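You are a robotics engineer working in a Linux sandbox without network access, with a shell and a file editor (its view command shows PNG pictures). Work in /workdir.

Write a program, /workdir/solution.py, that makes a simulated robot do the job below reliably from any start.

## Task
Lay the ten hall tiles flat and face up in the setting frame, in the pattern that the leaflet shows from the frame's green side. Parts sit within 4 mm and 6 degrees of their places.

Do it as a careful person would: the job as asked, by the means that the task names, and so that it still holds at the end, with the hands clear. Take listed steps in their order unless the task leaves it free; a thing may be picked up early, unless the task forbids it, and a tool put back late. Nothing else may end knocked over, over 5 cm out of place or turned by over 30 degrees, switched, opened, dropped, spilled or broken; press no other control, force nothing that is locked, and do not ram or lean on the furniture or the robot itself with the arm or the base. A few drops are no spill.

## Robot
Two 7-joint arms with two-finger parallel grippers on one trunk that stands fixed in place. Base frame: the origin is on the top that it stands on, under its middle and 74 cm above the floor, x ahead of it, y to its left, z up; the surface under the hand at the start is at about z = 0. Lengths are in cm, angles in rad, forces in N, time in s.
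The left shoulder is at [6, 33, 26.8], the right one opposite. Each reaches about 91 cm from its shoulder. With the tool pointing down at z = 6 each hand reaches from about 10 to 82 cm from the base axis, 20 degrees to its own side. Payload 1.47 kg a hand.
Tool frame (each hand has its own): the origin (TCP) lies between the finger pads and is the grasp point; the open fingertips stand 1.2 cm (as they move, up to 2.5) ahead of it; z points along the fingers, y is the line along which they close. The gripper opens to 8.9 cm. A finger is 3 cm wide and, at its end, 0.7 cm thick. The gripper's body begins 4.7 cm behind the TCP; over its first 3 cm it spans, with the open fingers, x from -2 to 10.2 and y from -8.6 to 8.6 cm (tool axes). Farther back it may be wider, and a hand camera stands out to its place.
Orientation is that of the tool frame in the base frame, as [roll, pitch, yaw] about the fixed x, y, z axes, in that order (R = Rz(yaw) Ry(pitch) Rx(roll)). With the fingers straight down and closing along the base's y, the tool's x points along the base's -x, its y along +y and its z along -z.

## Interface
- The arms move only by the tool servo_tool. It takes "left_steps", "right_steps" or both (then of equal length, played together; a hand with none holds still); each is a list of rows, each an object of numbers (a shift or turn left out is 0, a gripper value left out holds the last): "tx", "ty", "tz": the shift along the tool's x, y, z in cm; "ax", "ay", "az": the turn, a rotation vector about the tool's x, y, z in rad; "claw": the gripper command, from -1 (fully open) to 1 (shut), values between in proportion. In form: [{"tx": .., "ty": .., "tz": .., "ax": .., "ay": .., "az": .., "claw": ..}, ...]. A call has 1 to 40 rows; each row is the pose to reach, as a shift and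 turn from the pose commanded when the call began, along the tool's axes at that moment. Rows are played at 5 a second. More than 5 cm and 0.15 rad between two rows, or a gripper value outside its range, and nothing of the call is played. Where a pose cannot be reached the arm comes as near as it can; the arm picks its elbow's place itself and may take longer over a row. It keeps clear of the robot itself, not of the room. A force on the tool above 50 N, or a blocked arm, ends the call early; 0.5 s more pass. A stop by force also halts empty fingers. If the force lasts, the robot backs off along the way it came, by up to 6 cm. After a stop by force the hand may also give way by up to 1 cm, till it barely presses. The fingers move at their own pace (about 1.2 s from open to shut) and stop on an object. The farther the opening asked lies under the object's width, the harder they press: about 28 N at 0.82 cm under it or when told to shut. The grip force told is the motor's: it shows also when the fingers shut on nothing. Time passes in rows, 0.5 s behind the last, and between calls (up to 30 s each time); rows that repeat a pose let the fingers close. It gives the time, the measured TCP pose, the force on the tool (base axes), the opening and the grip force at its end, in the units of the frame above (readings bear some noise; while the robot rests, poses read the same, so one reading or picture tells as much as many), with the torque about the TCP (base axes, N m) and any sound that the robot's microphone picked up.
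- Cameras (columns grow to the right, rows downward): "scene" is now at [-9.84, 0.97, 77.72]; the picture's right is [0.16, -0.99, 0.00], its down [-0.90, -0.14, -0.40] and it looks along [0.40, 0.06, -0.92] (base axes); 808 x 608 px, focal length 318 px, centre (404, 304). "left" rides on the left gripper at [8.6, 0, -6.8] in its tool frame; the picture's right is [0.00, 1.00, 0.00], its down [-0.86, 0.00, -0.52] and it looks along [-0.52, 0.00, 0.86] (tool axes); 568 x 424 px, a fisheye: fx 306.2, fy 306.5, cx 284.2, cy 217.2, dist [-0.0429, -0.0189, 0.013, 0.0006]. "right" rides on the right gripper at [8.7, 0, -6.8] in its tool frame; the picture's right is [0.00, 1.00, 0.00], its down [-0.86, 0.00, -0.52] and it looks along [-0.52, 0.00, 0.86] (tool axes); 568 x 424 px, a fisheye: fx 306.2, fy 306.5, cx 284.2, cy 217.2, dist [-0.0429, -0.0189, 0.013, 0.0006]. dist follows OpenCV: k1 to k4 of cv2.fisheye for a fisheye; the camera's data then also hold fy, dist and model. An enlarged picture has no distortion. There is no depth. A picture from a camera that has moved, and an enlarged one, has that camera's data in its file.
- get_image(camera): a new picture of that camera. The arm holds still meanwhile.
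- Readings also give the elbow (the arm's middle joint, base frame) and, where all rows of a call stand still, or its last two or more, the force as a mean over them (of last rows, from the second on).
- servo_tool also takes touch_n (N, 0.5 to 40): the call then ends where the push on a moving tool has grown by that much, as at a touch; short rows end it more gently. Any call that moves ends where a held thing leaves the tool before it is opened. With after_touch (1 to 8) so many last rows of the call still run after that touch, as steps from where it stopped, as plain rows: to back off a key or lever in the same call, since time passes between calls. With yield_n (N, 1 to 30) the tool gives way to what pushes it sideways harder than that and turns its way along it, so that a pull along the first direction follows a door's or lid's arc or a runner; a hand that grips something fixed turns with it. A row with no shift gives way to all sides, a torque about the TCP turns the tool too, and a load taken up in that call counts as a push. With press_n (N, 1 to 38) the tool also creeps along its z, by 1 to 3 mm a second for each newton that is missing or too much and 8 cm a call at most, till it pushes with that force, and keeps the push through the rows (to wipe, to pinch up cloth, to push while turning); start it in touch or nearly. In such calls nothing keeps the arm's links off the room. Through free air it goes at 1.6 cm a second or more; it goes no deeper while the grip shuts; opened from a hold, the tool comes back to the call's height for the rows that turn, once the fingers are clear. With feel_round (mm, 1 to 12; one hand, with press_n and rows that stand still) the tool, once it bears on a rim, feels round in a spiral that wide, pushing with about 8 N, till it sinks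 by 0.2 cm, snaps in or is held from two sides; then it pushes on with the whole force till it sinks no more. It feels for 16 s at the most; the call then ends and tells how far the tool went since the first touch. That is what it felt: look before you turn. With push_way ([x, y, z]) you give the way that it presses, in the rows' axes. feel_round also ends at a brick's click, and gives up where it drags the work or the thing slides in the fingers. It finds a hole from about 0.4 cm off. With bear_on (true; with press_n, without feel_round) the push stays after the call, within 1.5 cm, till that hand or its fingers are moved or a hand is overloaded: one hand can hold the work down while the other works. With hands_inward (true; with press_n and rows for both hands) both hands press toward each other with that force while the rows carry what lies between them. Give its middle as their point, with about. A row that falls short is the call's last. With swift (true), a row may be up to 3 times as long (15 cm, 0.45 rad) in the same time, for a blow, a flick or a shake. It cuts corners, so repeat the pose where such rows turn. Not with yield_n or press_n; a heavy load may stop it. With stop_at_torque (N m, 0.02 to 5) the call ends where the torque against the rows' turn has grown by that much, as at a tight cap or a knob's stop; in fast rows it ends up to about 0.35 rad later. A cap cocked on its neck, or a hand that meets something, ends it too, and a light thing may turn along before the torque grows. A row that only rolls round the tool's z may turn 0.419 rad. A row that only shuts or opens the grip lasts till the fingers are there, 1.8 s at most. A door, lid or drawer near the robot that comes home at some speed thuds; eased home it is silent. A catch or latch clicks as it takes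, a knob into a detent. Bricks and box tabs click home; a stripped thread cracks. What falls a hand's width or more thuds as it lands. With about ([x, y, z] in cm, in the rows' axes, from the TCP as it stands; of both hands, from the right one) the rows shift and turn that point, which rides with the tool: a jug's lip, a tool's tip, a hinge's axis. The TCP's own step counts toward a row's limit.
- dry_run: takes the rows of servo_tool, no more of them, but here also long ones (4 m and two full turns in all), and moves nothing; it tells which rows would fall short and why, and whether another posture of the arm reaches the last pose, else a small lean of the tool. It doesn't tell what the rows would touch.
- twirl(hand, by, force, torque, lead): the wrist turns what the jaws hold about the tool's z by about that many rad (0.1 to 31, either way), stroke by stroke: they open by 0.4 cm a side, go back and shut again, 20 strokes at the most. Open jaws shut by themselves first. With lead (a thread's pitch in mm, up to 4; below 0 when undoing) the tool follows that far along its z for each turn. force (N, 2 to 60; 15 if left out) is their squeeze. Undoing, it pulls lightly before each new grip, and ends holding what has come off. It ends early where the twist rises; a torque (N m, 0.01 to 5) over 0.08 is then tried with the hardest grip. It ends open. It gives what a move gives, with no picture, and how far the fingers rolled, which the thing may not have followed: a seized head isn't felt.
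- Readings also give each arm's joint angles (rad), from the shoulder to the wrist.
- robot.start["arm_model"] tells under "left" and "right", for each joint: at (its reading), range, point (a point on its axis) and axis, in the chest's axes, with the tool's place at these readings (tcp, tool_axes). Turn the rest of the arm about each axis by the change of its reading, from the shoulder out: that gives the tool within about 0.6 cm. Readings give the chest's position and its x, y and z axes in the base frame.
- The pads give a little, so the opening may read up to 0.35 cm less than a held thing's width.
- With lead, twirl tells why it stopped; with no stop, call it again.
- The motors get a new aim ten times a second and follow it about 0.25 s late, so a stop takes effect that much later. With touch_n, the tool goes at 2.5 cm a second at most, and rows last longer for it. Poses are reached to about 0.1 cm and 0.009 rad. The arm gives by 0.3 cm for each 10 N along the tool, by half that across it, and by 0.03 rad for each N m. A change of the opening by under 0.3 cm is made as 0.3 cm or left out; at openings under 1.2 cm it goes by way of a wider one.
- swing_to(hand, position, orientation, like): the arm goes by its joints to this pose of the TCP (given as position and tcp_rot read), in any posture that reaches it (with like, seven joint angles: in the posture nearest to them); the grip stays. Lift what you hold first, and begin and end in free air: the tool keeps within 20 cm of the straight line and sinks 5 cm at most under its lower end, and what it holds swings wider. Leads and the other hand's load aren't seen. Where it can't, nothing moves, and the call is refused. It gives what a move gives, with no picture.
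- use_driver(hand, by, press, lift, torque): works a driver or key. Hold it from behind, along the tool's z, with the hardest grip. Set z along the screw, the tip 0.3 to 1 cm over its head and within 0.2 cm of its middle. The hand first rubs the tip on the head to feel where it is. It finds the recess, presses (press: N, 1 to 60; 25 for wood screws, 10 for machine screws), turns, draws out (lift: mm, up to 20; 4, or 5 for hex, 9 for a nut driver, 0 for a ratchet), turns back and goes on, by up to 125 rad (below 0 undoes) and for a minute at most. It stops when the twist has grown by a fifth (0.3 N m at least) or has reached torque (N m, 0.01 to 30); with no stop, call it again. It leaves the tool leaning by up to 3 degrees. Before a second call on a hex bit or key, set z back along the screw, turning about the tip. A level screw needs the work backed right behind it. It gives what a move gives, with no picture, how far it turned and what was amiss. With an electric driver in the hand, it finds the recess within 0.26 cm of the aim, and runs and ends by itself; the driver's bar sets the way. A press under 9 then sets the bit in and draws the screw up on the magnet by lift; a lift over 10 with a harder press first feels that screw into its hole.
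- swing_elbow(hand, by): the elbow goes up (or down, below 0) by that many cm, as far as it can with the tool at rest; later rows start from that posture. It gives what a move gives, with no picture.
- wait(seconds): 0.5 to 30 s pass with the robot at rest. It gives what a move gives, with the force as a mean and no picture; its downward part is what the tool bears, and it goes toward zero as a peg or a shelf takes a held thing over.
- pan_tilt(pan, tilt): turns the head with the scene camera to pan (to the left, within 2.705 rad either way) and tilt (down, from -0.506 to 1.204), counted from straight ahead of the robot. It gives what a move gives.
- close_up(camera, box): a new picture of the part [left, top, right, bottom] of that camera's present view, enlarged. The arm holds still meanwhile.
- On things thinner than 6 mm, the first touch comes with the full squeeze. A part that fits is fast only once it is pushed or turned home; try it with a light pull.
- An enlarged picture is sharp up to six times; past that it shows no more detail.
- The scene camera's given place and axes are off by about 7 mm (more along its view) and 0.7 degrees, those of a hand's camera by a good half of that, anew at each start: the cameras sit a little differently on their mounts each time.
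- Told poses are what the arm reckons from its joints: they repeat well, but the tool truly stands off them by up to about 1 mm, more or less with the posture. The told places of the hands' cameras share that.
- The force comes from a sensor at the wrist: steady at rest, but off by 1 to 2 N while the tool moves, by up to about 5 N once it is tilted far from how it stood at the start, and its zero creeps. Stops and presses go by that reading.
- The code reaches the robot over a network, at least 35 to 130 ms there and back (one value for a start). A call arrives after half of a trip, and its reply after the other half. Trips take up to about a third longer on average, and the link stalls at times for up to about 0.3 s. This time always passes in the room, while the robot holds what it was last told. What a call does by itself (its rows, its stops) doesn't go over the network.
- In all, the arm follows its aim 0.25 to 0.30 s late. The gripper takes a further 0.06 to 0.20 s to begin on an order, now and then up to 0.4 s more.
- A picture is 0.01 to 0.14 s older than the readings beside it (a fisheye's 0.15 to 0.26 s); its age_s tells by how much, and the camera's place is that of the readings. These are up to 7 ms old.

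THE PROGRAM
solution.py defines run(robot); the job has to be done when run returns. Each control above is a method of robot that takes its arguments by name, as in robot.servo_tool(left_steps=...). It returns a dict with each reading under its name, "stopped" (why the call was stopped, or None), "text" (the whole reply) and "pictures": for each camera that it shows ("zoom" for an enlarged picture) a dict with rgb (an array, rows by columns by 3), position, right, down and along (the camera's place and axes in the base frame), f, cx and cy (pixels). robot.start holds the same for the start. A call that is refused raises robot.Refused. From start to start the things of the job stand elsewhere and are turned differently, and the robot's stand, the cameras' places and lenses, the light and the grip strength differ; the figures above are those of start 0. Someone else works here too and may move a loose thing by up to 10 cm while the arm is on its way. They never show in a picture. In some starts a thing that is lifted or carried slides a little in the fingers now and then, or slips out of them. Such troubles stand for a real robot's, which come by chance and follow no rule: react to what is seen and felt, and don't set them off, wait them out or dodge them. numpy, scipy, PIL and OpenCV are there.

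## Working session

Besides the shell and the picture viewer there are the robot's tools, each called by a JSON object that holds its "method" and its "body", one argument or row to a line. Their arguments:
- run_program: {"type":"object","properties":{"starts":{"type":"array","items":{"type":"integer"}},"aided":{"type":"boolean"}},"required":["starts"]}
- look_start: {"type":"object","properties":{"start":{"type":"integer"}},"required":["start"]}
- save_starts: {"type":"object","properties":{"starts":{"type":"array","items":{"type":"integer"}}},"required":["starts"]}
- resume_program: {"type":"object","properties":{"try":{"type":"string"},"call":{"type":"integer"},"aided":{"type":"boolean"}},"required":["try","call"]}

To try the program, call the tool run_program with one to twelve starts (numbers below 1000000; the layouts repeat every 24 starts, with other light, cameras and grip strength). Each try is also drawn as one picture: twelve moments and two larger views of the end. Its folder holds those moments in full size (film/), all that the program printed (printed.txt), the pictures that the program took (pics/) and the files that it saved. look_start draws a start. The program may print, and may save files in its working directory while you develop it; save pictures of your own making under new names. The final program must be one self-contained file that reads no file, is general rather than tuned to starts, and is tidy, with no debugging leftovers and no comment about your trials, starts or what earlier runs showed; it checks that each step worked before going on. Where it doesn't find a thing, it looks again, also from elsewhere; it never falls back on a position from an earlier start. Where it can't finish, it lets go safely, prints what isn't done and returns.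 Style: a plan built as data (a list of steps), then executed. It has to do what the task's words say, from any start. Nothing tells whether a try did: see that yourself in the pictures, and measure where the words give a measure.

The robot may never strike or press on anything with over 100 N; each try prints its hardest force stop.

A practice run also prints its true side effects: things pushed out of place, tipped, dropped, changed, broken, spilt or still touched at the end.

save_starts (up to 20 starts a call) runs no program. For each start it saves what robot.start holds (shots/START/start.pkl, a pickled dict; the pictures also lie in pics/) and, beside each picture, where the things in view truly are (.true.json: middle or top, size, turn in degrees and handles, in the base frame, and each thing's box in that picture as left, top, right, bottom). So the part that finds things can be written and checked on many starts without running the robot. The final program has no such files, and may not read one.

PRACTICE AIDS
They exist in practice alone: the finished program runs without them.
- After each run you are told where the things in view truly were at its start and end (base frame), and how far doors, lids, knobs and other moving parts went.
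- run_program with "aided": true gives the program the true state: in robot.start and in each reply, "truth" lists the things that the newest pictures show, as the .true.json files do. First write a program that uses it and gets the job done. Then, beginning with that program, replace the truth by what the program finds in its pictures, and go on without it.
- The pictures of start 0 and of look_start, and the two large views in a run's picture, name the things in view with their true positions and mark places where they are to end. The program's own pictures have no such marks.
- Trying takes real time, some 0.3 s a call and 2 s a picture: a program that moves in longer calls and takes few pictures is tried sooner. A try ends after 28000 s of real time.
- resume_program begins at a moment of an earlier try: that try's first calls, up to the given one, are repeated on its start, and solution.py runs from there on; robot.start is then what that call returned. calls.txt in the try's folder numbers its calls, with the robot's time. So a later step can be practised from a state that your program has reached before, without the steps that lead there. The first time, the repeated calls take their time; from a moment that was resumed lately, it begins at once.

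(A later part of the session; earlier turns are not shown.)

```bash
cd /workdir; cat dev/parts/1_base.py dev/parts/3_motion.py
```

```text
"""Lays the ten hall tiles in the setting frame, in the pattern that the leaflet shows.

Lengths are in cm and angles in rad. A pose is a 4 x 4 matrix; a spot is (x, y, yaw) on the table.
"""
import itertools
from collections import Counter, namedtuple
from dataclasses import dataclass

import cv2
import numpy as np
from scipy.spatial.transform import Rotation

# ---------------------------------------------------------------------------- the things
# A tile's origin is the middle of its face; a mitred tile has its short side towards +y.
THICK, GLAZED_SIDE = 1.6, 1.25
MITRED = np.array([(-4.9, -1.25), (4.9, -1.25), (4.9, -1.12), (2.53, 1.25), (-2.53, 1.25), (-4.9, -1.12)])
SQUARE = np.array([(-2.5, -2.5), (2.5, -2.5), (2.5, 2.5), (-2.5, 2.5)])
OUTLINE = {"black": MITRED, "cream": MITRED, "red": SQUARE, "blue": SQUARE}
WIDTH = {kind: np.ptp(outline[:, 1]) for kind, outline in OUTLINE.items()}

# The frame's origin is on the table under its middle; its green side is towards -y.
BOARD, RAILS, BAY = (14.5, 9.5), (12.4, 7.0), 5.2
BED_Z, RAIL_Z = 1.85, 2.6
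LAID_Z = BED_Z + THICK
BAYS = {"left": -5.4, "right": 5.4}
PLACES = {"left": (-3.85, 0, -np.pi / 2), "far": (0, 3.85, np.pi), "middle": (0, 0, 0),
          "right": (3.85, 0, np.pi / 2), "near": (0, -3.85, 0)}
SLOTS = {(bay, place): np.array([x + middle, y, yaw])
         for bay, middle in BAYS.items() for place, (x, y, yaw) in PLACES.items()}

# The leaflet faces its -y and leans back; its last panel shows the finished frame from above.
SHEET_WIDTH, SHEET_LENGTH, SHEET_LEAN, SHEET_FOOT = 42.0, 30.0, 0.5, 9.65
PANEL_MIDDLE, PANEL_SCALE = (13.4, 4.5), 0.364
TUB_RADIUS, TUB_HEIGHT = 4.8, 7.5


class Stuck(Exception):
    """The job cannot go on."""


class Setback(Exception):
    """A step did not work out and has to be tried anew."""


@dataclass(eq=False)
class Tile:
    kind: str
    pose: np.ndarray
    score: float = 1.0
    blur: float = 0.0  # size of a pixel at the tile, in the picture that it was found in
    edge_up: int = 0   # see top_of


# ---------------------------------------------------------------------------- geometry
def wrap(angle):
    return (angle + np.pi) % (2 * np.pi) - np.pi


def heading(angle):
    return np.stack([np.cos(angle), np.sin(angle)], -1)


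def shift(x=0.0, y=0.0, z=0.0, turn=(0.0, 0.0, 0.0)):
    pose = np.eye(4)
    pose[:3, :3] = Rotation.from_rotvec(turn).as_matrix()
    pose[:3, 3] = x, y, z
    return pose


def pose_at(spot, z=0.0):
    return shift(spot[0], spot[1], z, (0, 0, spot[2]))


def poses_at(rows):
    """Poses from rows of (x, y, z, yaw, tilt about its own x, tilt about its own y)."""
    poses = np.tile(np.eye(4), (len(rows), 1, 1))
    poses[:, :3, :3] = Rotation.from_euler("ZXY", rows[:, 3:]).as_matrix()
    poses[:, :3, 3] = rows[:, :3]
    return poses


def lifted(pose, by):
    return shift(z=by) @ pose


def spot_of(pose):
    return np.array([pose[0, 3], pose[1, 3], np.arctan2(pose[1, 0], pose[0, 0])])


def carry(pose, points):
    return points @ pose[:3, :3].T + pose[:3, 3]


def spread(spots, points):
    """The points (m, 2 or 3) of a thing at each of its spots (n, 3), as an (n, m, ...) array."""
    spots = np.atleast_2d(spots)
    cos, sin = np.cos(spots[:, 2:3]), np.sin(spots[:, 2:3])
    out = np.broadcast_to(points, (len(spots),) + points.shape[-2:]).astype(float)
    out[..., 0] = spots[:, 0:1] + cos * points[..., 0] - sin * points[..., 1]
    out[..., 1] = spots[:, 1:2] + sin * points[..., 0] + cos * points[..., 1]
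    return out


def raised(points, z):
    return np.concatenate([points, np.broadcast_to(z, points.shape[:-1])[..., None]], -1)


def lattice(*axes):
    return np.stack(np.meshgrid(*axes, indexing="ij"), -1).reshape(-1, len(axes))


def box(half_x, half_y, x=0.0, y=0.0):
    return np.array([(-1, -1), (1, -1), (1, 1), (-1, 1)]) * (half_x, half_y) + (x, y)


def normals_of(outline):
    sides = np.roll(outline, -1, 0) - outline
    return sides[:, ::-1] * (1, -1) / np.linalg.norm(sides, axis=1, keepdims=True)


def rim(outline, spacing, skip):
    """Points along an outline, leaving out `skip` at each corner, and the outward normal at each."""
    points, normals = [], []
    for a, b, normal in zip(outline, np.roll(outline, -1, 0), normals_of(outline)):
        length = np.linalg.norm(b - a)
        if length > 2 * skip:
            along = np.linspace(skip, length - skip, max(2, round(length / spacing)))
            points += list(a + np.outer(along / length, b - a))
            normals += [normal] * len(along)
    return np.array(points), np.array(normals)


def gap(outline, other, offsets=((0.0, 0.0),)):
    """Distance between two convex outlines (below 0 where they overlap), for each offset of the first."""
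    axes = np.vstack([normals_of(other), -normals_of(outline)])
    apart = (outline @ axes.T).min(0) - (other @ axes.T).max(0)
    return (apart + np.asarray(offsets) @ axes.T).max(1)


def shadow(points):
    """The outline of some points, seen from above."""
    return cv2.convexHull(points[:, :2].astype(np.float32))[:, 0].astype(float)


def corners_of(tile):
    return carry(tile.pose, np.vstack([raised(OUTLINE[tile.kind], z) for z in (0, -THICK)]))


def footprint(tile):
    return shadow(corners_of(tile))


def overlap(tile, other):
    return gap(footprint(tile), footprint(other))[0] < -0.8


def distance(tile, other):
    return np.linalg.norm((tile.pose - other.pose)[:2, 3])


def top_of(kind, edge_up):
    """The pose, in a tile's axes, of its uppermost side: the face (0), or the edge towards +y (1) or -y (-1)."""
    return shift(0, edge_up * WIDTH[kind] / 2, -abs(edge_up) * THICK / 2, (-edge_up * np.pi / 2, 0, 0))


def tip_ahead(opening):
    """How far the fingertips stand ahead of the tool's origin."""
    return np.interp(opening, (0, 2.4, 3.1, 4.4, 5.8, 7.4, 8.9), (2.44, 2.53, 2.49, 2.38, 2.17, 1.8, 1.24))


def search(score, start, steps, counts, rounds=3):
    """Coarse-to-fine grid search; `score` rates an array of parameter rows."""
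    best, steps = np.array(start, float), np.array(steps, float)
    for _ in range(rounds):
        grid = best + lattice(*[np.arange(-n, n + 1) for n in counts]) * steps
        marks = np.concatenate([score(part) for part in np.array_split(grid, len(grid) // 4000 + 1)])
        best, steps, counts = grid[marks.argmax()], steps / 2.5, [min(n, 3) for n in counts]
    return best, marks.max()


def climb(score, start, steps):
    """Walks uphill from grid point to neighbouring grid point, then again in shorter steps."""
    best, around = np.array(start, float), lattice(*[(0, -1, 1)] * len(steps))
    for size in (1.0, 0.5):
        for _ in range(8):
            marks = score(best + size * around * steps)
            best += size * around[marks.argmax()] * steps
            if marks.argmax() == 0:
                break
    return best, marks.max()


# ---------------------------------------------------------------------------- the robot and the room
FULL_OPENING = 8.88
SHOULDER_Z, UPPER_ARM, FOREARM = 26.8, 29.8, 35.1
WRIST_BEHIND, WRIST_ASIDE = 24.7, 7.6
WRIST_RANGE, ROLL_LIMIT = (12.0, 64.7), 3.2
BASE_RADIUS, POST_RADIUS = 6.3, 6.0
ROW_SHIFT, ROW_TURN = 3.5, 0.13
DOWN = shift(turn=(np.pi, 0, 0))

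# The hand as balls (x, y, z, radius) in the tool's axes: fingers, knuckles, body, wrist, camera.
HAND = np.array([(0, 2.5, 0.5, 1.8), (0, -2.5, 0.5, 1.8), (0, 3.8, -3, 2.2), (0, -3.8, -3, 2.2),
                 (0, 5, -6.5, 2.6), (0, -5, -6.5, 2.6), (0, 2.5, -10, 3.8), (0, -2.5, -10, 3.8),
                 (0, 0, -15, 4.6), (0, 0, -20, 4.6), (0, 0, -25, 5), (8.8, 0, -8, 3), (6, 0, -12, 2.8)])
FINGER_BALLS = 4
POST = np.array([(0, 0, z, 5.0) for z in range(0, 30, 4)]
                + [(-2 - 0.18 * (z - 28), 0, z, 3.5) for z in range(30, 84, 4)])


def ball_gaps(balls, others):
    apart = np.linalg.norm(balls[..., None, :3] - others[:, :3], axis=-1) - balls[..., None, 3] - others[:, 3]
    return apart.min((-1, -2))


class Room:
    """What the arms have to keep clear of by themselves: the leaflet, the tub, the frame and the walls."""

    def __init__(self):
        self.leaflet = self.tub = self.frame = None
        self.table = []

    def clearance(self, balls):
        """The least distance of each set of balls (n, m, 4) from the room; the fingers may be at the frame."""
        points, apart = balls[..., :3], [np.full(balls.shape[:-1], 99.0)]
        if self.leaflet is not None:
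            x, y, z = np.moveaxis(carry(np.linalg.inv(pose_at(self.leaflet)), points), -1, 0)
            front = z * np.sin(SHEET_LEAN) - (y + SHEET_FOOT) * np.cos(SHEET_LEAN)
            across = np.max([front, y - SHEET_FOOT, z - SHEET_LENGTH * np.cos(SHEET_LEAN) - 0.5], 0)
            apart.append(np.hypot(np.maximum(across, 0), np.maximum(np.abs(x) - SHEET_WIDTH / 2, 0)))
        if self.tub is not None:
            aside = np.linalg.norm(points[..., :2] - self.tub, axis=-1) - TUB_RADIUS - 1
            apart.append(np.hypot(np.maximum(aside, 0), np.maximum(points[..., 2] - TUB_HEIGHT, 0)))
        if self.frame is not None:
            outside = np.abs(carry(np.linalg.inv(pose_at(self.frame)), points)) - (*RAILS, LAID_Z)
            apart.append(np.linalg.norm(np.maximum(outside, 0), axis=-1))
            apart[-1][..., :FINGER_BALLS] = 99.0
        for (normal, offset), beyond in zip(self.table, (0, 12, 12)):
            apart.append(offset + beyond - points[..., :2] @ normal)
        return (np.min(apart, 0) - balls[..., 3]).min(-1)


class Arm:
    """One arm. A posture is (bearing, radius, height, roll, lean x, lean y) of the tool about the arm's base."""

    def __init__(self, robot, readings, name, room):
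        self.robot, self.readings, self.name, self.room = robot, readings, name, room
        self.side = 1 if name == "left" else -1
        self.base = np.add(readings["arm_model"][name]["point"][0][:2], readings["chest position"][:2])
        self.parked = np.array([-0.4 * self.side, 22, 56, 0, 0, 0])
        self.other = None
        self.aim = self.tool
        self.mount, self.tint, self.calibrated = np.zeros(6), None, False
        self.load = None

    @property
    def tool(self):
        pose = shift(*self.readings[self.name + "_position"])
        pose[:3, :3] = Rotation.from_euler("xyz", self.readings[self.name + "_tcp_rot"]).as_matrix()
        return pose

    @property
    def opening(self):
        return self.readings[self.name + "_width"]

    @property
    def force(self):
        return np.array(self.readings[self.name + "_contact_force"])

    @property
    def is_parked(self):
        return np.linalg.norm((self.aim - self.poses_of(self.parked)[0])[:3, 3]) < 1

    @property
    def posture(self):
        return self.posture_of(self.aim, self.side * self.readings[self.name + "_joint angles"][6])

    def posture_of(self, pose, roll_near=0.0):
        up = -pose[:3, 2]
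        lean = up[:2] / np.sinc(np.arccos(np.clip(up[2], -1, 1)) / np.pi)
        yaw = spot_of(shift(turn=(lean[1], -lean[0], 0)) @ pose)[2]
        out = pose[:2, 3] - self.base
        bearing = np.arctan2(out[1], out[0])
        return np.array([bearing, np.hypot(*out), pose[2, 3], roll_near + wrap(yaw - bearing - roll_near), *lean])

    def poses_of(self, postures):
        bearing, radius, height, roll, lean_x, lean_y = np.atleast_2d(postures).T
        poses = np.tile(np.eye(4), (len(roll), 1, 1))
        turn = (Rotation.from_rotvec(np.column_stack([-lean_y, lean_x, 0 * roll]))
                * Rotation.from_rotvec(np.outer(bearing + roll, (0, 0, 1))))
        poses[:, :3, :3] = turn.as_matrix() @ DOWN[:3, :3]
        poses[:, :3, 3] = raised(self.base + radius[:, None] * heading(bearing), height)
        return poses

    def body(self, poses):
        """For each tool pose, the balls of the hand, those of the links, and the wrist's reach from the shoulder."""
        hand = np.tile(HAND, (len(poses), 1, 1))
        hand[..., :3] = HAND[:, :3] @ poses[:, :3, :3].swapaxes(1, 2) + poses[:, None, :3, 3]
        shoulder, along = np.array([*self.base, SHOULDER_Z]), poses[:, :3, 2]
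        flange = poses[:, :3, 3] - WRIST_BEHIND * along
        outward = (flange - shoulder) * (1, 1, 0)
        outward /= np.linalg.norm(outward, axis=1, keepdims=True) + 1e-9
        aside = outward - along * (outward * along).sum(1, keepdims=True)
        wrist = flange - WRIST_ASIDE * aside / np.linalg.norm(aside, axis=1, keepdims=True)
        far, high = ((wrist - shoulder) * outward).sum(1), wrist[:, 2] - SHOULDER_Z
        reach = np.linalg.norm(wrist - shoulder, axis=1) * np.sign(far)
        bend = (UPPER_ARM ** 2 + reach ** 2 - FOREARM ** 2) / (2 * UPPER_ARM * np.abs(reach) + 1e-9)
        rise = (np.arctan2(high, far) + np.arccos(np.clip(bend, -1, 1)))[:, None]
        elbow = shoulder + UPPER_ARM * (outward * np.cos(rise) + np.sin(rise) * (0, 0, 1))
        links = [raised(wrist + share * (elbow - wrist), 5.5 + 4 * share) for share in np.linspace(0, 1, 6)]
        links += [raised(shoulder + share * (elbow - shoulder), 8.0) for share in (0.35, 0.7)]
        return hand, np.stack(links, 1), reach

    def column(self, shoulder):
        return np.array([(*self.base, z, BASE_RADIUS) for z in range(0, 20, 4)] + [(*self.base, SHOULDER_Z, shoulder)])

    def margins(self, poses, other_posture=None):
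        """For each tool pose, the room left to the things round the robot, and to its own body and reach."""
        hand, links, reach = self.body(poses)
        other = self.other.body(self.other.poses_of(self.other.parked if other_posture is None else other_posture))
        whole = np.concatenate([hand, links], 1)
        fixed = np.vstack([POST, self.other.column(11.2), other[0][0], other[1][0] - (0, 0, 0, 3)])
        own = np.min([ball_gaps(hand, np.vstack([fixed, self.column(9.0)])), ball_gaps(links[:, :3], fixed) + 1,
                      8 * (reach - WRIST_RANGE[0]), 2 * (WRIST_RANGE[1] - reach)], 0)
        return self.room.clearance(whole), own

    def suits(self, poses):
        """Whether the arm is likely to reach each pose, and safely."""
        room, own = self.margins(np.asarray(poses))
        return (room > 1.0) & (own > 0.0)

    # ------------------------------------------------------------------------ paths
    @staticmethod
    def rows_between(start, end):
        change = end - start
        length = np.linalg.norm([change[0] * max(start[1], end[1]), change[1], change[2]])
        turn = np.hypot(change[0] + change[3], np.hypot(change[4], change[5]))
        return max(length / ROW_SHIFT, turn / ROW_TURN)

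    def sweep(self, corners):
        """The tool poses of the rows that lead through these postures."""
        legs = [np.linspace(a, b, int(self.rows_between(a, b)) + 2)[1:] for a, b in zip(corners, corners[1:])]
        return self.poses_of(np.vstack(legs))

    def line(self, end, step=2.0, start=None):
        """The tool poses of the rows that lead straight to a pose."""
        start = self.aim if start is None else start
        change = np.linalg.inv(start) @ end
        turn = Rotation.from_matrix(change[:3, :3]).as_rotvec()
        count = int(max(np.linalg.norm(change[:3, 3]) / step, np.linalg.norm(turn) / ROW_TURN)) + 1
        return [start @ shift(*share * change[:3, 3], turn=share * turn) for share in np.arange(1, count + 1) / count]

    def detours(self, start, goal):
        """Lists of postures from start to goal, the shortest first."""
        low, random = min(start[2], goal[2]), np.random.default_rng(0)
        ways = [[start, goal]]
        for radius, height in itertools.product((23, 30, 38, 48), (0, 16, 24, 38)):
            out, back = start.copy(), goal.copy()
            out[1:3] = back[1:3] = radius, max(height, low)
            ways += [[start, *vias, goal] for vias in ([(out + back) / 2], [out], [back], [out, back])]
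        for count in (1, 2) * 120:
            vias = [start + share * (goal - start) for share in np.sort(random.uniform(0, 1, count))]
            for via in vias:
                via += random.normal(0, (0.25, 8, 8, 0.7, 0, 0))
                via[1:4] = np.clip(via[1:4], (21, low, -3), (70, 56, 3))
                via[4:] *= random.uniform(0.3, 1)
            ways.append([start, *vias, goal])
        return sorted(ways, key=lambda way: sum(self.rows_between(a, b) + 0.3 * abs(a[2] - b[2]) + 1
                                                for a, b in zip(way, way[1:])))

    def route(self, pose, then=()):
        """Rows to a pose that keep clear of everything, with the poses `then` in reach afterwards; or None."""
        start, goal = self.posture, self.posture_of(pose)
        goals = [goal + (0, 0, 0, turn, 0, 0) for turn in (0, -2 * np.pi, 2 * np.pi) if abs(goal[3] + turn) < ROLL_LIMIT]
        other = self.other.posture
        room_at_ends, own_at_ends = np.min(self.margins(np.array([self.aim, pose]), other), 1)
        for goal in sorted(goals, key=lambda goal: abs(goal[3] - start[3]) + 3 * abs(goal[3])):
            for wanted in (3.0, 0.5):
                asked = 0
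                for way in self.detours(start, goal):
                    poses = self.sweep(way)
                    room, own = self.margins(poses, other)
                    if room.min() > min(wanted + 1, room_at_ends - 0.3) and own.min() > min(wanted, own_at_ends - 0.3):
                        if self.in_reach([*poses[::-max(2, len(poses) // 28 + 1)][::-1], *then]):
                            return poses
                        asked += 1
                        if asked == 2:
                            break
        return None

    # ------------------------------------------------------------------------ moves
    def rows(self, poses, opening=None):
        rows, last = [], np.zeros(3)
        for change in np.linalg.inv(self.aim) @ np.asarray(poses):
            turn = Rotation.from_matrix(change[:3, :3]).as_rotvec()
            the_long_way = turn * (1 - 2 * np.pi / max(np.linalg.norm(turn), 1e-9))
            last = the_long_way if turn @ last < -2 else turn
            rows.append(dict(zip(("tx", "ty", "tz", "ax", "ay", "az"), np.r_[change[:3, 3], last].tolist())))
            if opening is not None:
                rows[-1]["claw"] = float(np.clip(1 - 2 * opening / FULL_OPENING, -1, 1))
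        return {self.name + "_steps": rows}

    def in_reach(self, poses):
        try:
            return self.robot.dry_run(**self.rows(poses))["text"].startswith("every row is in reach")
        except self.robot.Refused:
            return False

    def follow(self, poses, opening=None, **guard):
        """Plays the rows; tells whether the tool got to their end."""
        for first in range(0, len(poses), 40):
            part = poses[first:first + 40]
            self.readings.update(self.robot.servo_tool(**self.rows(part, opening), **guard))
            off = np.linalg.inv(part[-1]) @ self.tool
            if (self.readings["stopped"] or np.linalg.norm(off[:3, 3]) > 0.6
                    or Rotation.from_matrix(off[:3, :3]).magnitude() > 0.05):
                self.aim = self.tool
                return False
            self.aim = part[-1]
        return True

    def move(self, pose, opening=None, step=2.0):
        if not self.follow(self.line(pose, step), opening):
            raise Setback(f"the {self.name} arm fell short of its aim")

    def feel(self, pose, touch=4.0, step=0.4):
        """Goes gently to a pose; tells whether it got there without touching anything."""
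        return self.follow(self.line(pose, step), touch_n=touch)

    def rub(self, path):
        """Draws the tool level along a path of offsets while it presses lightly downwards."""
        down = (-self.aim[2, :3]).tolist()
        self.follow([shift(*offset) @ self.aim for offset in path], press_n=5.0, push_way=down, touch_n=20.0)
        self.aim = self.tool

    def grip(self, opening):
        self.follow([self.aim] * 2, opening)

    def look(self):
        """The hand camera's view, once the arm has come to rest."""
        self.readings.update(self.robot.wait(seconds=0.5))
        self.aim = self.tool
        picture = self.robot.get_image(camera=self.name)["pictures"][self.name]
        view = View(picture, self.tint, self.mount)
        view.hide_gripper(self.tool, self.opening)
        self.tint = view.tint
        return view
```

```bash
cd /workdir; cat dev/parts/2_vision.py
```

```text
# ---------------------------------------------------------------------------- pictures
def ramp(value, low, high):
    return np.clip((value - low) / (high - low), 0, 1)


class View:
    """A picture, its camera, and how well each pixel matches each colour of the job."""

    def __init__(self, picture, tint=None, mount=np.zeros(6)):
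        self.rgb = np.asarray(picture["rgb"], np.float32)
        left, _, right = np.linalg.svd(np.array([picture["right"], picture["down"], picture["along"]], float).T)
        self.told = shift(*picture["position"])
        self.told[:3, :3] = left @ right
        self.focal = np.array([picture["f"], picture.get("fy", picture["f"])])
        self.centre = np.array([picture["cx"], picture["cy"]])
        self.fisheye = np.array(picture["dist"]) if picture.get("model") == "fisheye" else None
        self.remount(mount)
        self.seen = np.ones(self.rgb.shape[:2], np.float32)
        if self.fisheye is not None:
            rows, columns = np.indices(self.seen.shape)
            self.seen[np.hypot(columns - self.centre[0], rows - self.centre[1]) > 295] = 0
        self.sort_colours(tint)

    def remount(self, mount):
        self.camera = self.told @ shift(*mount[:3], turn=mount[3:])
        self.eye = self.camera[:3, 3]

    def hide_gripper(self, tool, opening):
        for side in (1, -1):
            inner = side * opening / 2
            for half_x, thick, back, front in ((1.5, 0.8, -1.5, 0), (1.7, 1.9, -5, -1.3), (2, 5, -9, -4.5)):
                corners = lattice((-half_x, half_x), (inner, inner + side * thick), (back, front))
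                self.hide(carry(tool, corners + (0, 0, tip_ahead(opening))))
        self.seen[int(self.centre[1] + 0.55 * self.focal[1]):] = 0

    def sort_colours(self, tint):
        """Colours are judged against the table's wood, which cancels exposure and colour cast."""
        red, green, blue = cv2.split(np.log(cv2.GaussianBlur(self.rgb, (0, 0), 0.7) + 4))
        tone = cv2.merge([green, red - green, green - blue])
        if tint is None:
            table = self.sample(tone, raised(lattice(np.arange(5, 55.0), np.arange(-45, 45.0)), 0))
            table = table[table[:, 0] > 3.8]
            tint = np.median(table[table[:, 1:].sum(1) > np.percentile(table[:, 1:].sum(1), 70) - 0.12, 1:], 0)
        self.tint = tint
        warm, yellow = tone[..., 1] - np.float32(tint[0]), tone[..., 2] - np.float32(tint[1])
        woodiness = np.hypot(warm, yellow)
        light = green - np.float32(np.percentile(green[woodiness <= max(0.06, woodiness.min())], 60))
        pale = -warm - yellow
        self.colour = {
            "wood": ramp(-woodiness, -0.17, -0.1) * ramp(light, -0.9, -0.6),
            "black": ramp(-light, 0.5, 0.85) * ramp(pale, 0.0, 0.2) * ramp(-pale, -0.85, -0.65),
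            "cream": ramp(light, 0.1, 0.33) * ramp(pale, 0.04, 0.14) * ramp(-pale, -0.4, -0.29),
            "red": ramp(warm - yellow, 0.15, 0.4),
            "blue": ramp(pale, 0.5, 0.75) * ramp(-yellow, 0.3, 0.45),
            "green": ramp(yellow - warm, 0.25, 0.55),
            "paper": ramp(light, -0.1, 0.25) * ramp(pale, 0.15, 0.28),
            "board": ramp(-light, 0.3, 0.65) * ramp(-pale, -0.1, 0.1),
        }

    def pixels(self, points):
        x, y, z = np.moveaxis((points - self.eye) @ self.camera[:3, :3], -1, 0)
        if self.fisheye is None:
            scale = 1 / np.maximum(z, 1e-3)
        else:
            radius = np.hypot(x, y) + 1e-9
            angle = np.minimum(np.arctan2(radius, z), 1.5)
            scale = angle * np.polyval([*self.fisheye[::-1], 1], angle * angle) / radius
        return np.stack([x * scale, y * scale], -1) * self.focal + self.centre

    @staticmethod
    def lookup(image, pixels):
        flat = np.clip(pixels.reshape(-1, 2), -9, 9999).astype(np.float32)
        padded = np.resize(flat, (len(flat) // 1024 + 1, 1024, 2))
        values = cv2.remap(image, padded, None, cv2.INTER_LINEAR).reshape((-1,) + image.shape[2:])
        return values[:len(flat)].reshape(pixels.shape[:-1] + image.shape[2:])

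    def sample(self, image, points):
        return self.lookup(image, self.pixels(points))

    def match(self, colour, points):
        pixels = self.pixels(points)
        return self.lookup(self.colour[colour], pixels) * self.lookup(self.seen, pixels)

    def cover(self, image, points, value):
        """Paints the part of an image that a convex thing covers, and a little more."""
        hull = cv2.convexHull(np.clip(self.pixels(points), -3000, 3000).astype(np.int32))
        cv2.fillConvexPoly(image, hull, value)
        cv2.polylines(image, [hull], True, value, 6)

    def hide(self, points):
        self.cover(self.seen, points, 0)

    def pixel_size(self, point):
        ray = point - self.eye
        return ray @ ray / abs(ray[2]) / self.focal[0]

    def from_above(self, colour, z, cell):
        """The ground points of a grid at height z, and the colour's match at each."""
        xs, ys = np.arange(-30, 90, cell), np.arange(-110, 110, cell)
        points = lattice(xs, ys).reshape(len(xs), len(ys), 2)
        return points, self.match(colour, raised(points, z))


def peaks(points, strength, least, apart):
    """The strongest points, no two of them nearer than `apart`."""
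    chosen = strength > least
    points, found = points[chosen][np.argsort(-strength[chosen])], []
    while len(points) and len(found) < 40:
        found.append(points[0])
        points = points[np.linalg.norm(points - points[0], axis=1) > apart]
    return found


# ---------------------------------------------------------------------------- finding things
def on_sheet(points):
    """Points of the leaflet's sheet (to the right of its middle, up from its foot) in the leaflet's axes."""
    right, up = points[..., 0], points[..., 1]
    return np.stack([right, up * np.sin(SHEET_LEAN) - SHEET_FOOT, up * np.cos(SHEET_LEAN)], -1)


def leaflet_corners(spot):
    sheet = on_sheet(box(SHEET_WIDTH / 2, SHEET_LENGTH / 2, 0, SHEET_LENGTH / 2))
    return spread(spot, np.vstack([sheet, raised(box(SHEET_WIDTH / 2, SHEET_FOOT), 0)]))[0]


def find_leaflet(view):
    edge, normals = rim(box(SHEET_WIDTH / 2, SHEET_LENGTH / 2, 0, SHEET_LENGTH / 2), 4, 2)

    def rater(inset, outset):
        inside, outside = on_sheet(edge - inset * normals), on_sheet(edge + outset * normals)
        return lambda spots: (view.match("paper", spread(spots, inside))
                              - view.match("paper", spread(spots, outside))).mean(1)

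    spot, _ = search(rater(1.5, 2.0), (60, 0, -np.pi / 2), (2, 2, 0.08), (14, 32, 16), 2)
    spot, score = search(rater(0.5, 0.6), spot, (0.5, 0.5, 0.02), (5, 5, 5))
    return spot if score > 0.3 else None


def read_pattern(view, leaflet):
    """The kind of tile for each slot, from the leaflet's view from above; None where that is unclear."""
    def colours(spots, points):
        return view.sample(view.rgb, carry(pose_at(leaflet), on_sheet(spread(spots, PANEL_SCALE * points)))) + 4

    edge, normals = rim(box(*BOARD), 1.5, 1)

    def rate(spots):
        return np.log(colours(spots, edge + 0.6 * normals) / colours(spots, edge - 0.6 * normals)).mean((1, 2))

    panel, contrast = search(rate, (*PANEL_MIDDLE, 0), (0.2, 0.2, 0.03), (10, 10, 1))
    label = lattice(np.linspace(-5.5, 5.5, 12), (-8.2,))
    panel = max((panel, panel + (0, 0, np.pi)), key=lambda at: (colours(at, label) @ (-1, 1, 0)).mean())
    patch = {"middle": rim(box(1.9, 1.9), 0.5, 0.1)[0], "side": lattice(np.linspace(-2, 2, 9), (-0.4, 0, 0.4))}
    tones = {slot: np.log(np.median(colours(panel, spread(spot, patch.get(slot[1], patch["side"]))[0])[0], 0))
             for slot, spot in SLOTS.items()}
    sides = sorted((slot for slot in SLOTS if slot[1] != "middle"), key=lambda slot: tones[slot].mean())
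    middles = sorted((slot for slot in SLOTS if slot[1] == "middle"), key=lambda slot: tones[slot] @ (1, 0, -1))
    apart = min((tones[sides[4]] - tones[sides[3]]).mean(), (tones[middles[1]] - tones[middles[0]]) @ (1, 0, -1))
    if contrast < 0.5 or apart < 0.4:
        return None
    return dict(zip(sides + middles, ["black"] * 4 + ["cream"] * 4 + ["blue", "red"]))


def wood_at(views, points):
    return np.max([view.match("wood", points) for view in views], 0)


def find_table(views, leaflet):
    """The table's far, left and right edges, each as (outward normal, offset)."""
    def falls(normal, offsets, band):
        points = offsets[:, None, None] * normal + band[:, None] * normal[::-1] * (-1, 1)
        inside, outside = (raised(points + step * normal, 0) for step in (-1.5, 1.5))
        seen = np.max([view.sample(view.seen, inside) * view.sample(view.seen, outside) for view in views], 0)
        return (seen * (wood_at(views, inside) - wood_at(views, outside))).sum(1) / (seen.sum(1) + 8)

    edges = []
    for angle in leaflet[2] + np.pi / 2 + np.linspace(-0.35, 0.35, 41):
        far = heading(angle)
        offsets = leaflet[:2] @ far + np.arange(3.0, 40)
        fall = falls(far, offsets, leaflet[:2] @ heading(angle + np.pi / 2) + np.arange(-70.0, 70))
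        edges.append((fall.max(), far, offsets[fall.argmax()]))
    _, far, depth = max(edges, key=lambda edge: edge[0])
    table = [(far, depth)]
    for side in (1, -1):
        normal = side * far[::-1] * (-1, 1)
        offsets = leaflet[:2] @ normal + np.arange(SHEET_WIDTH / 2, 130)
        fall = falls(normal, offsets, -side * (depth - np.arange(2.0, 55)))
        first = np.argmax(fall > 0.6 * fall.max())
        table.append((normal, offsets[first + fall[first:first + 5].argmax()]))
    return table


def find_tub(view, table):
    points, red = view.from_above("red", TUB_HEIGHT, 0.5)
    lid = cv2.GaussianBlur(red * within(table, points, 2), (0, 0), 4)
    found = peaks(points, lid, 0.68, 10)
    return found[0] if found else None


def within(table, points, margin):
    return np.all([points @ normal < offset + margin for normal, offset in table], 0)


def frame_rater(view):
    """Rates spots of the frame by its green label and by the dark board round its rails."""
    board_edge, board_normals = rim(box(*BOARD), 2.5, 1)
    rail_edge, rail_normals = rim(box(*RAILS), 2.5, 1)
    marks = [("green", raised(lattice(np.linspace(-5.6, 5.6, 12), (-8.8, -7.9)), BED_Z), 0.5),
             ("green", raised(lattice((-6.8, 6.8), (-8.3,)), BED_Z), -0.1),
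             ("board", raised(board_edge - 0.7 * board_normals, BED_Z), 0.4),
             ("board", raised(rail_edge + 0.3 * rail_normals, RAIL_Z), 0.2),
             ("board", raised(rail_edge - 0.3 * rail_normals, RAIL_Z), -0.4)]
    return lambda spots: sum(weight * view.match(colour, spread(spots, at)).mean(1) for colour, at, weight in marks)


def find_frame(view):
    """The frame's spot, wherever it is in the picture, and the score of the match."""
    def from_label(rows):
        return np.column_stack([rows[:, :2] + 8.3 * heading(rows[:, 2] + np.pi / 2), rows[:, 2]])

    rate = frame_rater(view)
    points, green = view.from_above("green", BED_Z, 0.5)
    best = None, 0.0
    for seed in peaks(points, cv2.GaussianBlur(green, (0, 0), 1.5), 0.25, 7)[:6]:
        label, _ = search(lambda rows: rate(from_label(rows)), (*seed, 0), (0.9, 0.9, 0.14), (6, 6, 22), 1)
        found = search(rate, from_label(label[None])[0], (0.4, 0.4, 0.04), (3, 3, 4))
        best = max(best, found, key=lambda pair: pair[1])
    return best


TILE_STEPS = np.array([0.35, 0.35, 0.45, 0.1, 0.15, 0.1])


def tile_rater(views, maps, kind, edge_up=0, band=0.2):
    """Rates poses of a tile's uppermost side by how well the tile fills the colour maps, and no more."""
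    outline, depth = OUTLINE[kind], GLAZED_SIDE
    if edge_up:
        outline = box(outline[:, 0].max(), GLAZED_SIDE / 2, 0, edge_up * (GLAZED_SIDE - THICK) / 2)
        depth = WIDTH[kind]
    edge, normals = rim(outline, 1.0, 0.4 if edge_up else 0.6)
    edge, normals, steps = np.tile(edge, (2, 1)), np.tile(normals, (2, 1)), np.repeat((band, 3 * band), len(edge))
    level = -(edge_up == 1) * np.maximum(0, np.abs(edge[:, 0]) - MITRED[3, 0])
    inside, outside = (raised(edge + side * steps[:, None] * normals, level) for side in (-0.75, 1))
    foot = raised(outside[:, :2], np.where(normals[:, 1] * edge_up > 0.5, level, -depth))

    def rate(poses):
        turns, middles, marks = poses[:, :3, :3].swapaxes(1, 2), poses[:, None, :3, 3], []
        for view, colour in zip(views, maps):
            eye = (view.eye - middles) @ poses[:, :3, :3]
            facing = ((eye - outside)[..., :2] * normals).sum(-1, keepdims=True) > 0
            marks.append(view.sample(colour, inside @ turns + middles).mean(1)
                         - view.sample(colour, np.where(facing, foot, outside) @ turns + middles).mean(1))
        return np.mean(marks, 0)

    return rate


def fit_flat_tile(view, kind, seed):
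    """The best match near a ground point for a tile that lies flat on the table, face up."""
    rater = tile_rater([view], [view.colour[kind] * view.seen], kind)

    def best_near(row, steps, counts, rounds):
        return search(lambda rows: rater(poses_at(rows)), row, (steps[0], steps[0], 0, steps[1], 0, 0),
                      (counts[0], counts[0], 0, counts[1], 0, 0), rounds)

    rough, _ = best_near((*seed, THICK, 0, 0, 0), (0.7, np.pi / 12), (4, 12 if OUTLINE[kind] is MITRED else 3), 2)
    row, score = max((best_near(rough + (0, 0, 0, flip, 0, 0), (0.3, 0.06), (2, 2), 3) for flip in (0, np.pi)),
                     key=lambda pair: pair[1])
    pose = poses_at(row[None])[0]
    if OUTLINE[kind] is SQUARE:
        flower = carry(pose, raised(lattice(*[np.linspace(-0.8, 0.8, 5)] * 2), 0))
        score *= ramp(1 - view.match(kind, flower).mean(), 0.1, 0.25)
    return Tile(kind, pose, score, view.pixel_size(pose[:3, 3]))


def find_tiles(view, allowed):
    """Tiles that lie on the table at the ground points which `allowed` passes, the best match first."""
    points, wood = view.from_above("wood", THICK, 0.4)
    likely = allowed(points) & (cv2.blur(wood, (35, 35)) > 0.2)
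    found = []
    for kind, outline in OUTLINE.items():
        colour = view.from_above(kind, THICK, 0.4)[1]
        edge, normals = rim(outline, 1.0, 0.1)
        for seed in peaks(points, cv2.GaussianBlur(colour, (0, 0), 2.5) * likely, 0.3, 4.0):
            if view.pixel_size(np.array([*seed, THICK])) < 0.8:
                tile = fit_flat_tile(view, kind, seed)
                around = carry(tile.pose, raised(edge + 2.2 * normals, -THICK))
                tile.score *= ramp(view.match("wood", around).mean(), 0.05, 0.35)
                found.append(tile)
    tiles = []
    for tile in sorted(found, key=lambda tile: -tile.score):
        if tile.score > 0.5 and not any(overlap(tile, other) for other in tiles):
            tiles.append(tile)
    return tiles


def unexplained(view, kind, known):
    """The view's map of a kind's colour, damped where known tiles account for it."""
    weight = np.ones_like(view.seen)
    for tile in known:
        if tile.kind == kind:
            view.cover(weight, corners_of(tile), 0.35)
    return view.colour[kind] * view.seen * weight


def find_stray(views, kind, known, near):
    """A tile that lies near a point in any way, such as tilted, on other things or on its edge; or None."""
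    maps = [unexplained(view, kind, known) for view in views]
    points = (near + lattice(*[np.arange(-18, 18, 0.4)] * 2)).reshape(90, 90, 2)
    colour = np.mean([view.sample(image, raised(points, 3.0)) for view, image in zip(views, maps)], 0)
    seeds = peaks(points, cv2.GaussianBlur(colour, (0, 0), 2.5), 0.2, 3.5)[:5]
    best = Tile(kind, np.eye(4), 0.0)
    for edge_up in (0, 1, -1) if OUTLINE[kind] is MITRED else (0, 1):
        rough, fine = (tile_rater(views, maps, kind, edge_up, band) for band in (0.2, 0.1))
        top = WIDTH[kind] if edge_up else THICK
        starts = [search(lambda rows: rough(poses_at(rows)), (*seed, top + z, 0, 0, 0), (0.8, 0.8, 0, np.pi / 10, 0, 0),
                         (3, 3, 0, 10, 0, 0), 1) for seed in seeds for z in (0, 1, 1.9, 2.7, 3.5)]
        for row, _ in sorted(starts, key=lambda pair: -pair[1])[:4]:
            tries = [climb(lambda rows: rough(poses_at(rows)), row + (0, 0, 0, flip, 0, 0), TILE_STEPS)
                     for flip in (0, np.pi)]
            row, score = climb(lambda rows: fine(poses_at(rows)), max(tries, key=lambda pair: pair[1])[0], TILE_STEPS / 3)
            if score - 0.05 * abs(edge_up) > best.score:
                pose = poses_at(row[None])[0] @ np.linalg.inv(top_of(kind, edge_up))
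                best = Tile(kind, pose, score - 0.05 * abs(edge_up), 0.05, edge_up)
    return best if best.score > 0.33 else None


def refit_laid(views, tile, known):
    """A tile that lies flat on the frame's bed, measured anew near where it is thought to be."""
    rate = tile_rater(views, [unexplained(view, tile.kind, known) for view in views], tile.kind, band=0.15)
    row, score = search(lambda rows: rate(tile.pose @ poses_at(rows)) - 0.03 * np.abs(rows) @ (1, 1, 0, 5, 0, 0),
                        np.zeros(6), (0.3, 0.3, 0, 0.06, 0, 0), (5, 5, 0, 5, 0, 0))
    return Tile(tile.kind, tile.pose @ poses_at(row[None])[0], score, 0.05)


# ---------------------------------------------------------------------------- measuring by edges
Match = namedtuple("Match", "pixels normals good")


def snap(view, signal, points, normals, reach):
    """For each point of an edge, the pixel within reach where the signal falls most steeply outwards."""
    pixels = view.pixels(points)
    along = view.pixels(points + 0.05 * np.cross(normals, (0, 0, 1))) - pixels
    along /= np.linalg.norm(along, axis=1, keepdims=True) + 1e-12
    across = along[:, ::-1] * (-1, 1)
    across *= np.sign(((view.pixels(points + 0.05 * normals) - pixels) * across).sum(1, keepdims=True))
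    steps = np.arange(-reach - 2, reach + 2.01, 0.25)
    line = pixels[:, None] + steps[:, None] * across[:, None]
    profile = np.mean([view.lookup(signal, line + side * along[:, None]) for side in range(-2, 3)], 0)
    fall = -4 * np.gradient(cv2.GaussianBlur(profile, (0, 1), 2.5), axis=1)
    rows, top = np.arange(len(points)), fall[:, 8:-8].argmax(1) + 8
    before, peak, after = fall[rows, top - 1], fall[rows, top], fall[rows, top + 1]
    offset = steps[top] + 0.125 * (before - after) / np.minimum(before - 2 * peak + after, -1e-6)
    good = (peak > 4) & (peak >= np.maximum(before, after)) & (view.lookup(view.seen, line).min(1) > 0.99)
    return Match(pixels + offset[:, None] * across, across, good)


def misfit(view, points, match):
    return ((view.pixels(points) - match.pixels) * match.normals).sum(1)[match.good]


def adjust(residuals, values, prior, leeway, scale):
    """Robust least squares: pixel residuals far beyond `scale` count little; `leeway` is the prior's spread."""
    values, stiffness = np.array(values, float), 1 / np.square(leeway)
    for _ in range(5):
        now = residuals(values)
        slopes = np.column_stack([(residuals(values + 1e-4 * axis) - now) / 1e-4 for axis in np.eye(len(values))])
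        weighted = 4 * slopes.T / (1 + (now / scale) ** 2)
        values -= np.linalg.solve(weighted @ slopes + np.diag(stiffness), weighted @ now + stiffness * (values - prior))
    return values


def frame_edges():
    """Points on the edges of the rails, the label and the brass strip, their normals, and the part of each."""
    rails, rail_normals = rim(box(*RAILS), 0.35, 0.5)
    label, label_normals = rim(box(6.0, 0.9, 0, -8.2), 0.35, 0.4)
    strip, strip_normals = rim(box(0.2, BAY), 0.25, 0.4)
    shown = (label_normals[:, 1] < 0.5) & (label[:, 1] < -7.9)
    points = [raised(rails, RAIL_Z), raised(label[shown], BED_Z), raised(strip, RAIL_Z)]
    normals = raised(np.vstack([rail_normals, label_normals[shown], strip_normals]), 0)
    return np.vstack(points), normals, np.repeat(range(3), [len(part) for part in points])


FRAME_POINTS, FRAME_NORMALS, FRAME_PARTS = frame_edges()
MOUNT_LEEWAY = np.array([0.6, 0.6, 0.6, 0.01, 0.01, 0.01])


def match_frame(view, spot, reach):
    points, normals = spread(spot, FRAME_POINTS)[0], spread(spot * (0, 0, 1), FRAME_NORMALS)[0]
    red, green, blue = cv2.split(view.rgb)
    matches = [snap(view, signal, points, normals, reach) for signal in (red, green - red, green - blue)]
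    pixels, across, good = (np.array(field)[FRAME_PARTS, np.arange(len(points))] for field in zip(*matches))
    to_eye = view.eye - points
    steep = to_eye[:, 2] > 0.5 * np.linalg.norm(to_eye[:, :2], axis=1)
    clear = (FRAME_PARTS < 2) | (((to_eye * normals).sum(1) < 0) & (view.pixel_size(points[-1]) < 0.12))
    return Match(pixels, across, good & steep & clear)


def frame_support(view, spot, match):
    """How many edge points bear out the frame's spot, in the direction that has fewer."""
    close = np.abs(misfit(view, spread(spot, FRAME_POINTS)[0], match)) < 0.8
    return np.abs(FRAME_NORMALS[match.good][close, :2]).sum(0).min()


def fit_frame(view, spot):
    """The frame's spot near a rough one, or None where its edges are not there."""
    for reach in (9, 4, 2):
        match = match_frame(view, spot, reach)
        spot = adjust(lambda at: misfit(view, spread(at, FRAME_POINTS)[0], match), spot, spot, (1, 1, 0.1), reach / 4)
    return spot if frame_support(view, spot, match) >= 15 else None


def fit_mount(views, spot, frame_leeway):
    """How a camera sits on its mount, from its views of the frame: (mount, frame's spot, share that fits)."""
    leeway = np.r_[MOUNT_LEEWAY, frame_leeway]

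    def residuals(values, pairs):
        for view, _ in pairs:
            view.remount(values[:6])
        return np.concatenate([misfit(view, spread(values[6:], FRAME_POINTS)[0], match) for view, match in pairs])

    pairs = []
    for view in views:
        view.remount(np.zeros(6))
        rough, _ = search(frame_rater(view), spot, (0.5, 0.5, 0.03), (6, 6, 3))
        values = prior = np.r_[np.zeros(6), rough]
        for reach in np.array([0.5, 0.25, 0.1]) / view.pixel_size(np.array([*spot[:2], RAIL_Z])):
            pair = view, match_frame(view, values[6:], np.ceil(reach) + 1)
            values = adjust(lambda at: residuals(at, [pair]), values, prior, np.r_[MOUNT_LEEWAY, 1, 1, 0.1], reach / 3)
        pairs.append(pair)
    values = prior = np.r_[np.zeros(6), spot]
    for scale in (20, 3, 0.6):
        values = adjust(lambda at: residuals(at, pairs), values, prior, leeway, scale)
    share = min((np.abs(residuals(values, [pair])) < 1).sum() / (pair[1].good.sum() + 10) for pair in pairs)
    return values[:6], values[6:], share


def tile_signal(view, kind):
    """An image that is higher on a tile of this kind than round it."""
    red, green, blue = cv2.split(view.rgb)
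    return {"black": -red, "cream": green, "red": red - green, "blue": blue - red}[kind]


def petal_edges():
    """Points round the petals of the printed flower, and normals that point into the petals."""
    points, normals = [], []
    for k in range(8):
        middle, tip = (1.2, 2.1) if k % 2 else (0.9, 1.5)
        petal = spread(np.array([0, 0, k * np.pi / 4]), np.array([(0.3, 0), (middle, -0.35), (tip, 0), (middle, 0.35)]))
        edge, outward = rim(petal[0], 0.2, 0.2)
        points.append(raised(edge, 0.04))
        normals.append(raised(-outward, 0))
    return np.vstack(points), np.vstack(normals)


def glaze_edges(view, kind, pose):
    """Where the camera sees a tile's colour end (tile axes): points, and normals that point off the colour."""
    edge, normals = rim(OUTLINE[kind], 0.2, 0.3)
    facing = ((carry(np.linalg.inv(pose), view.eye)[:2] - edge) * normals).sum(1) > 0
    face, normals = raised(edge, 0), raised(normals, 0)
    parts = [(face[~facing], normals[~facing])]
    if OUTLINE[kind] is SQUARE:
        parts.append(petal_edges())
    else:
        parts += [(face[facing] + (0, 0, z), normals[facing]) for z in (-GLAZED_SIDE, 0)[:1 + (kind == "cream")]]
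    points, normals = map(np.vstack, zip(*parts))
    shown = view.sample(view.seen, carry(pose, points)) > 0.99
    return points[shown], normals[shown]


class Load:
    """A tile in the fingers. Its edges in a first picture, as it still lies on the table, show how it slides later."""

    def __init__(self, tile, held, width):
        self.kind, self.edge_up, self.origin = tile.kind, tile.edge_up, tile.pose[:2, 3]
        self.held, self.width = held, width  # the tile's pose in the tool's axes, and its width between the fingers
        self.points = self.normals = None
        self.bias = 0.0

    def slid(self, rows):
        """The poses after slides of (x, y, z, pitch, yaw) in the tool's axes."""
        slides = poses_at(np.column_stack([rows[:, :3] + self.held[:3, 3], rows[:, 4], 0 * rows[:, 0], rows[:, 3]]))
        return slides @ shift(*-self.held[:3, 3]) @ self.held

    def fit(self, view, tool, middle, counts, leeway):
        """The tile's pose, and the misfit of each edge point (nan where no edge shows)."""
        signal, points = tile_signal(view, self.kind), self.points

        def rate(rows):
            poses = tool @ self.slid(rows)
            inner, outer = (view.sample(signal, (points + step * self.normals) @ poses[:, :3, :3].swapaxes(1, 2)
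                                        + poses[:, None, :3, 3]) for step in (-0.08, 0.08))
            return np.tanh((inner - outer) / 25).mean(1) - 0.012 * np.abs(rows / leeway).sum(1)

        def errors(values):
            pixels = view.pixels(carry(tool @ self.slid(values[None])[0], points))
            return ((pixels - match.pixels) * match.normals).sum(1) - self.bias

        values, _ = search(rate, middle, (0.1, 0.1, 0.1, 0.04, 0.02), counts, 2)
        for reach in (3, 2):
            pose = tool @ self.slid(values[None])[0]
            match = snap(view, signal, carry(pose, points), self.normals @ pose[:3, :3].T, reach)
            values = adjust(lambda at: 0.4 * errors(at)[match.good], values, np.zeros(5), leeway, reach / 8)
        return self.slid(values[None])[0], np.where(match.good, errors(values), np.nan)

    def learn(self, view, tool):
        """Measures the tile as it lies flat on the table; tells whether it is there."""
        self.held = np.linalg.inv(tool) @ pose_at(spot_of(tool @ self.held), THICK)
        self.points, self.normals = glaze_edges(view, self.kind, tool @ self.held)
        self.held, errors = self.fit(view, tool, np.zeros(5), (6, 1, 0, 0, 1), np.array([0.4, 0.15, 0.003, 0.001, 0.02]))
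        self.bias = np.nan_to_num(errors)
        return np.mean(np.abs(errors) < 1.5) > 0.35

    def track(self, view, tool):
        """Follows any slide of the tile since the last picture."""
        held, errors = self.fit(view, tool, (0, 0, 0.25, 0, 0), (4, 0, 5, 4, 0), np.array([0.1, 0.02, 0.3, 0.02, 0.003]))
        if np.mean(np.abs(errors) < 1) > 0.3:
            self.held = held
```

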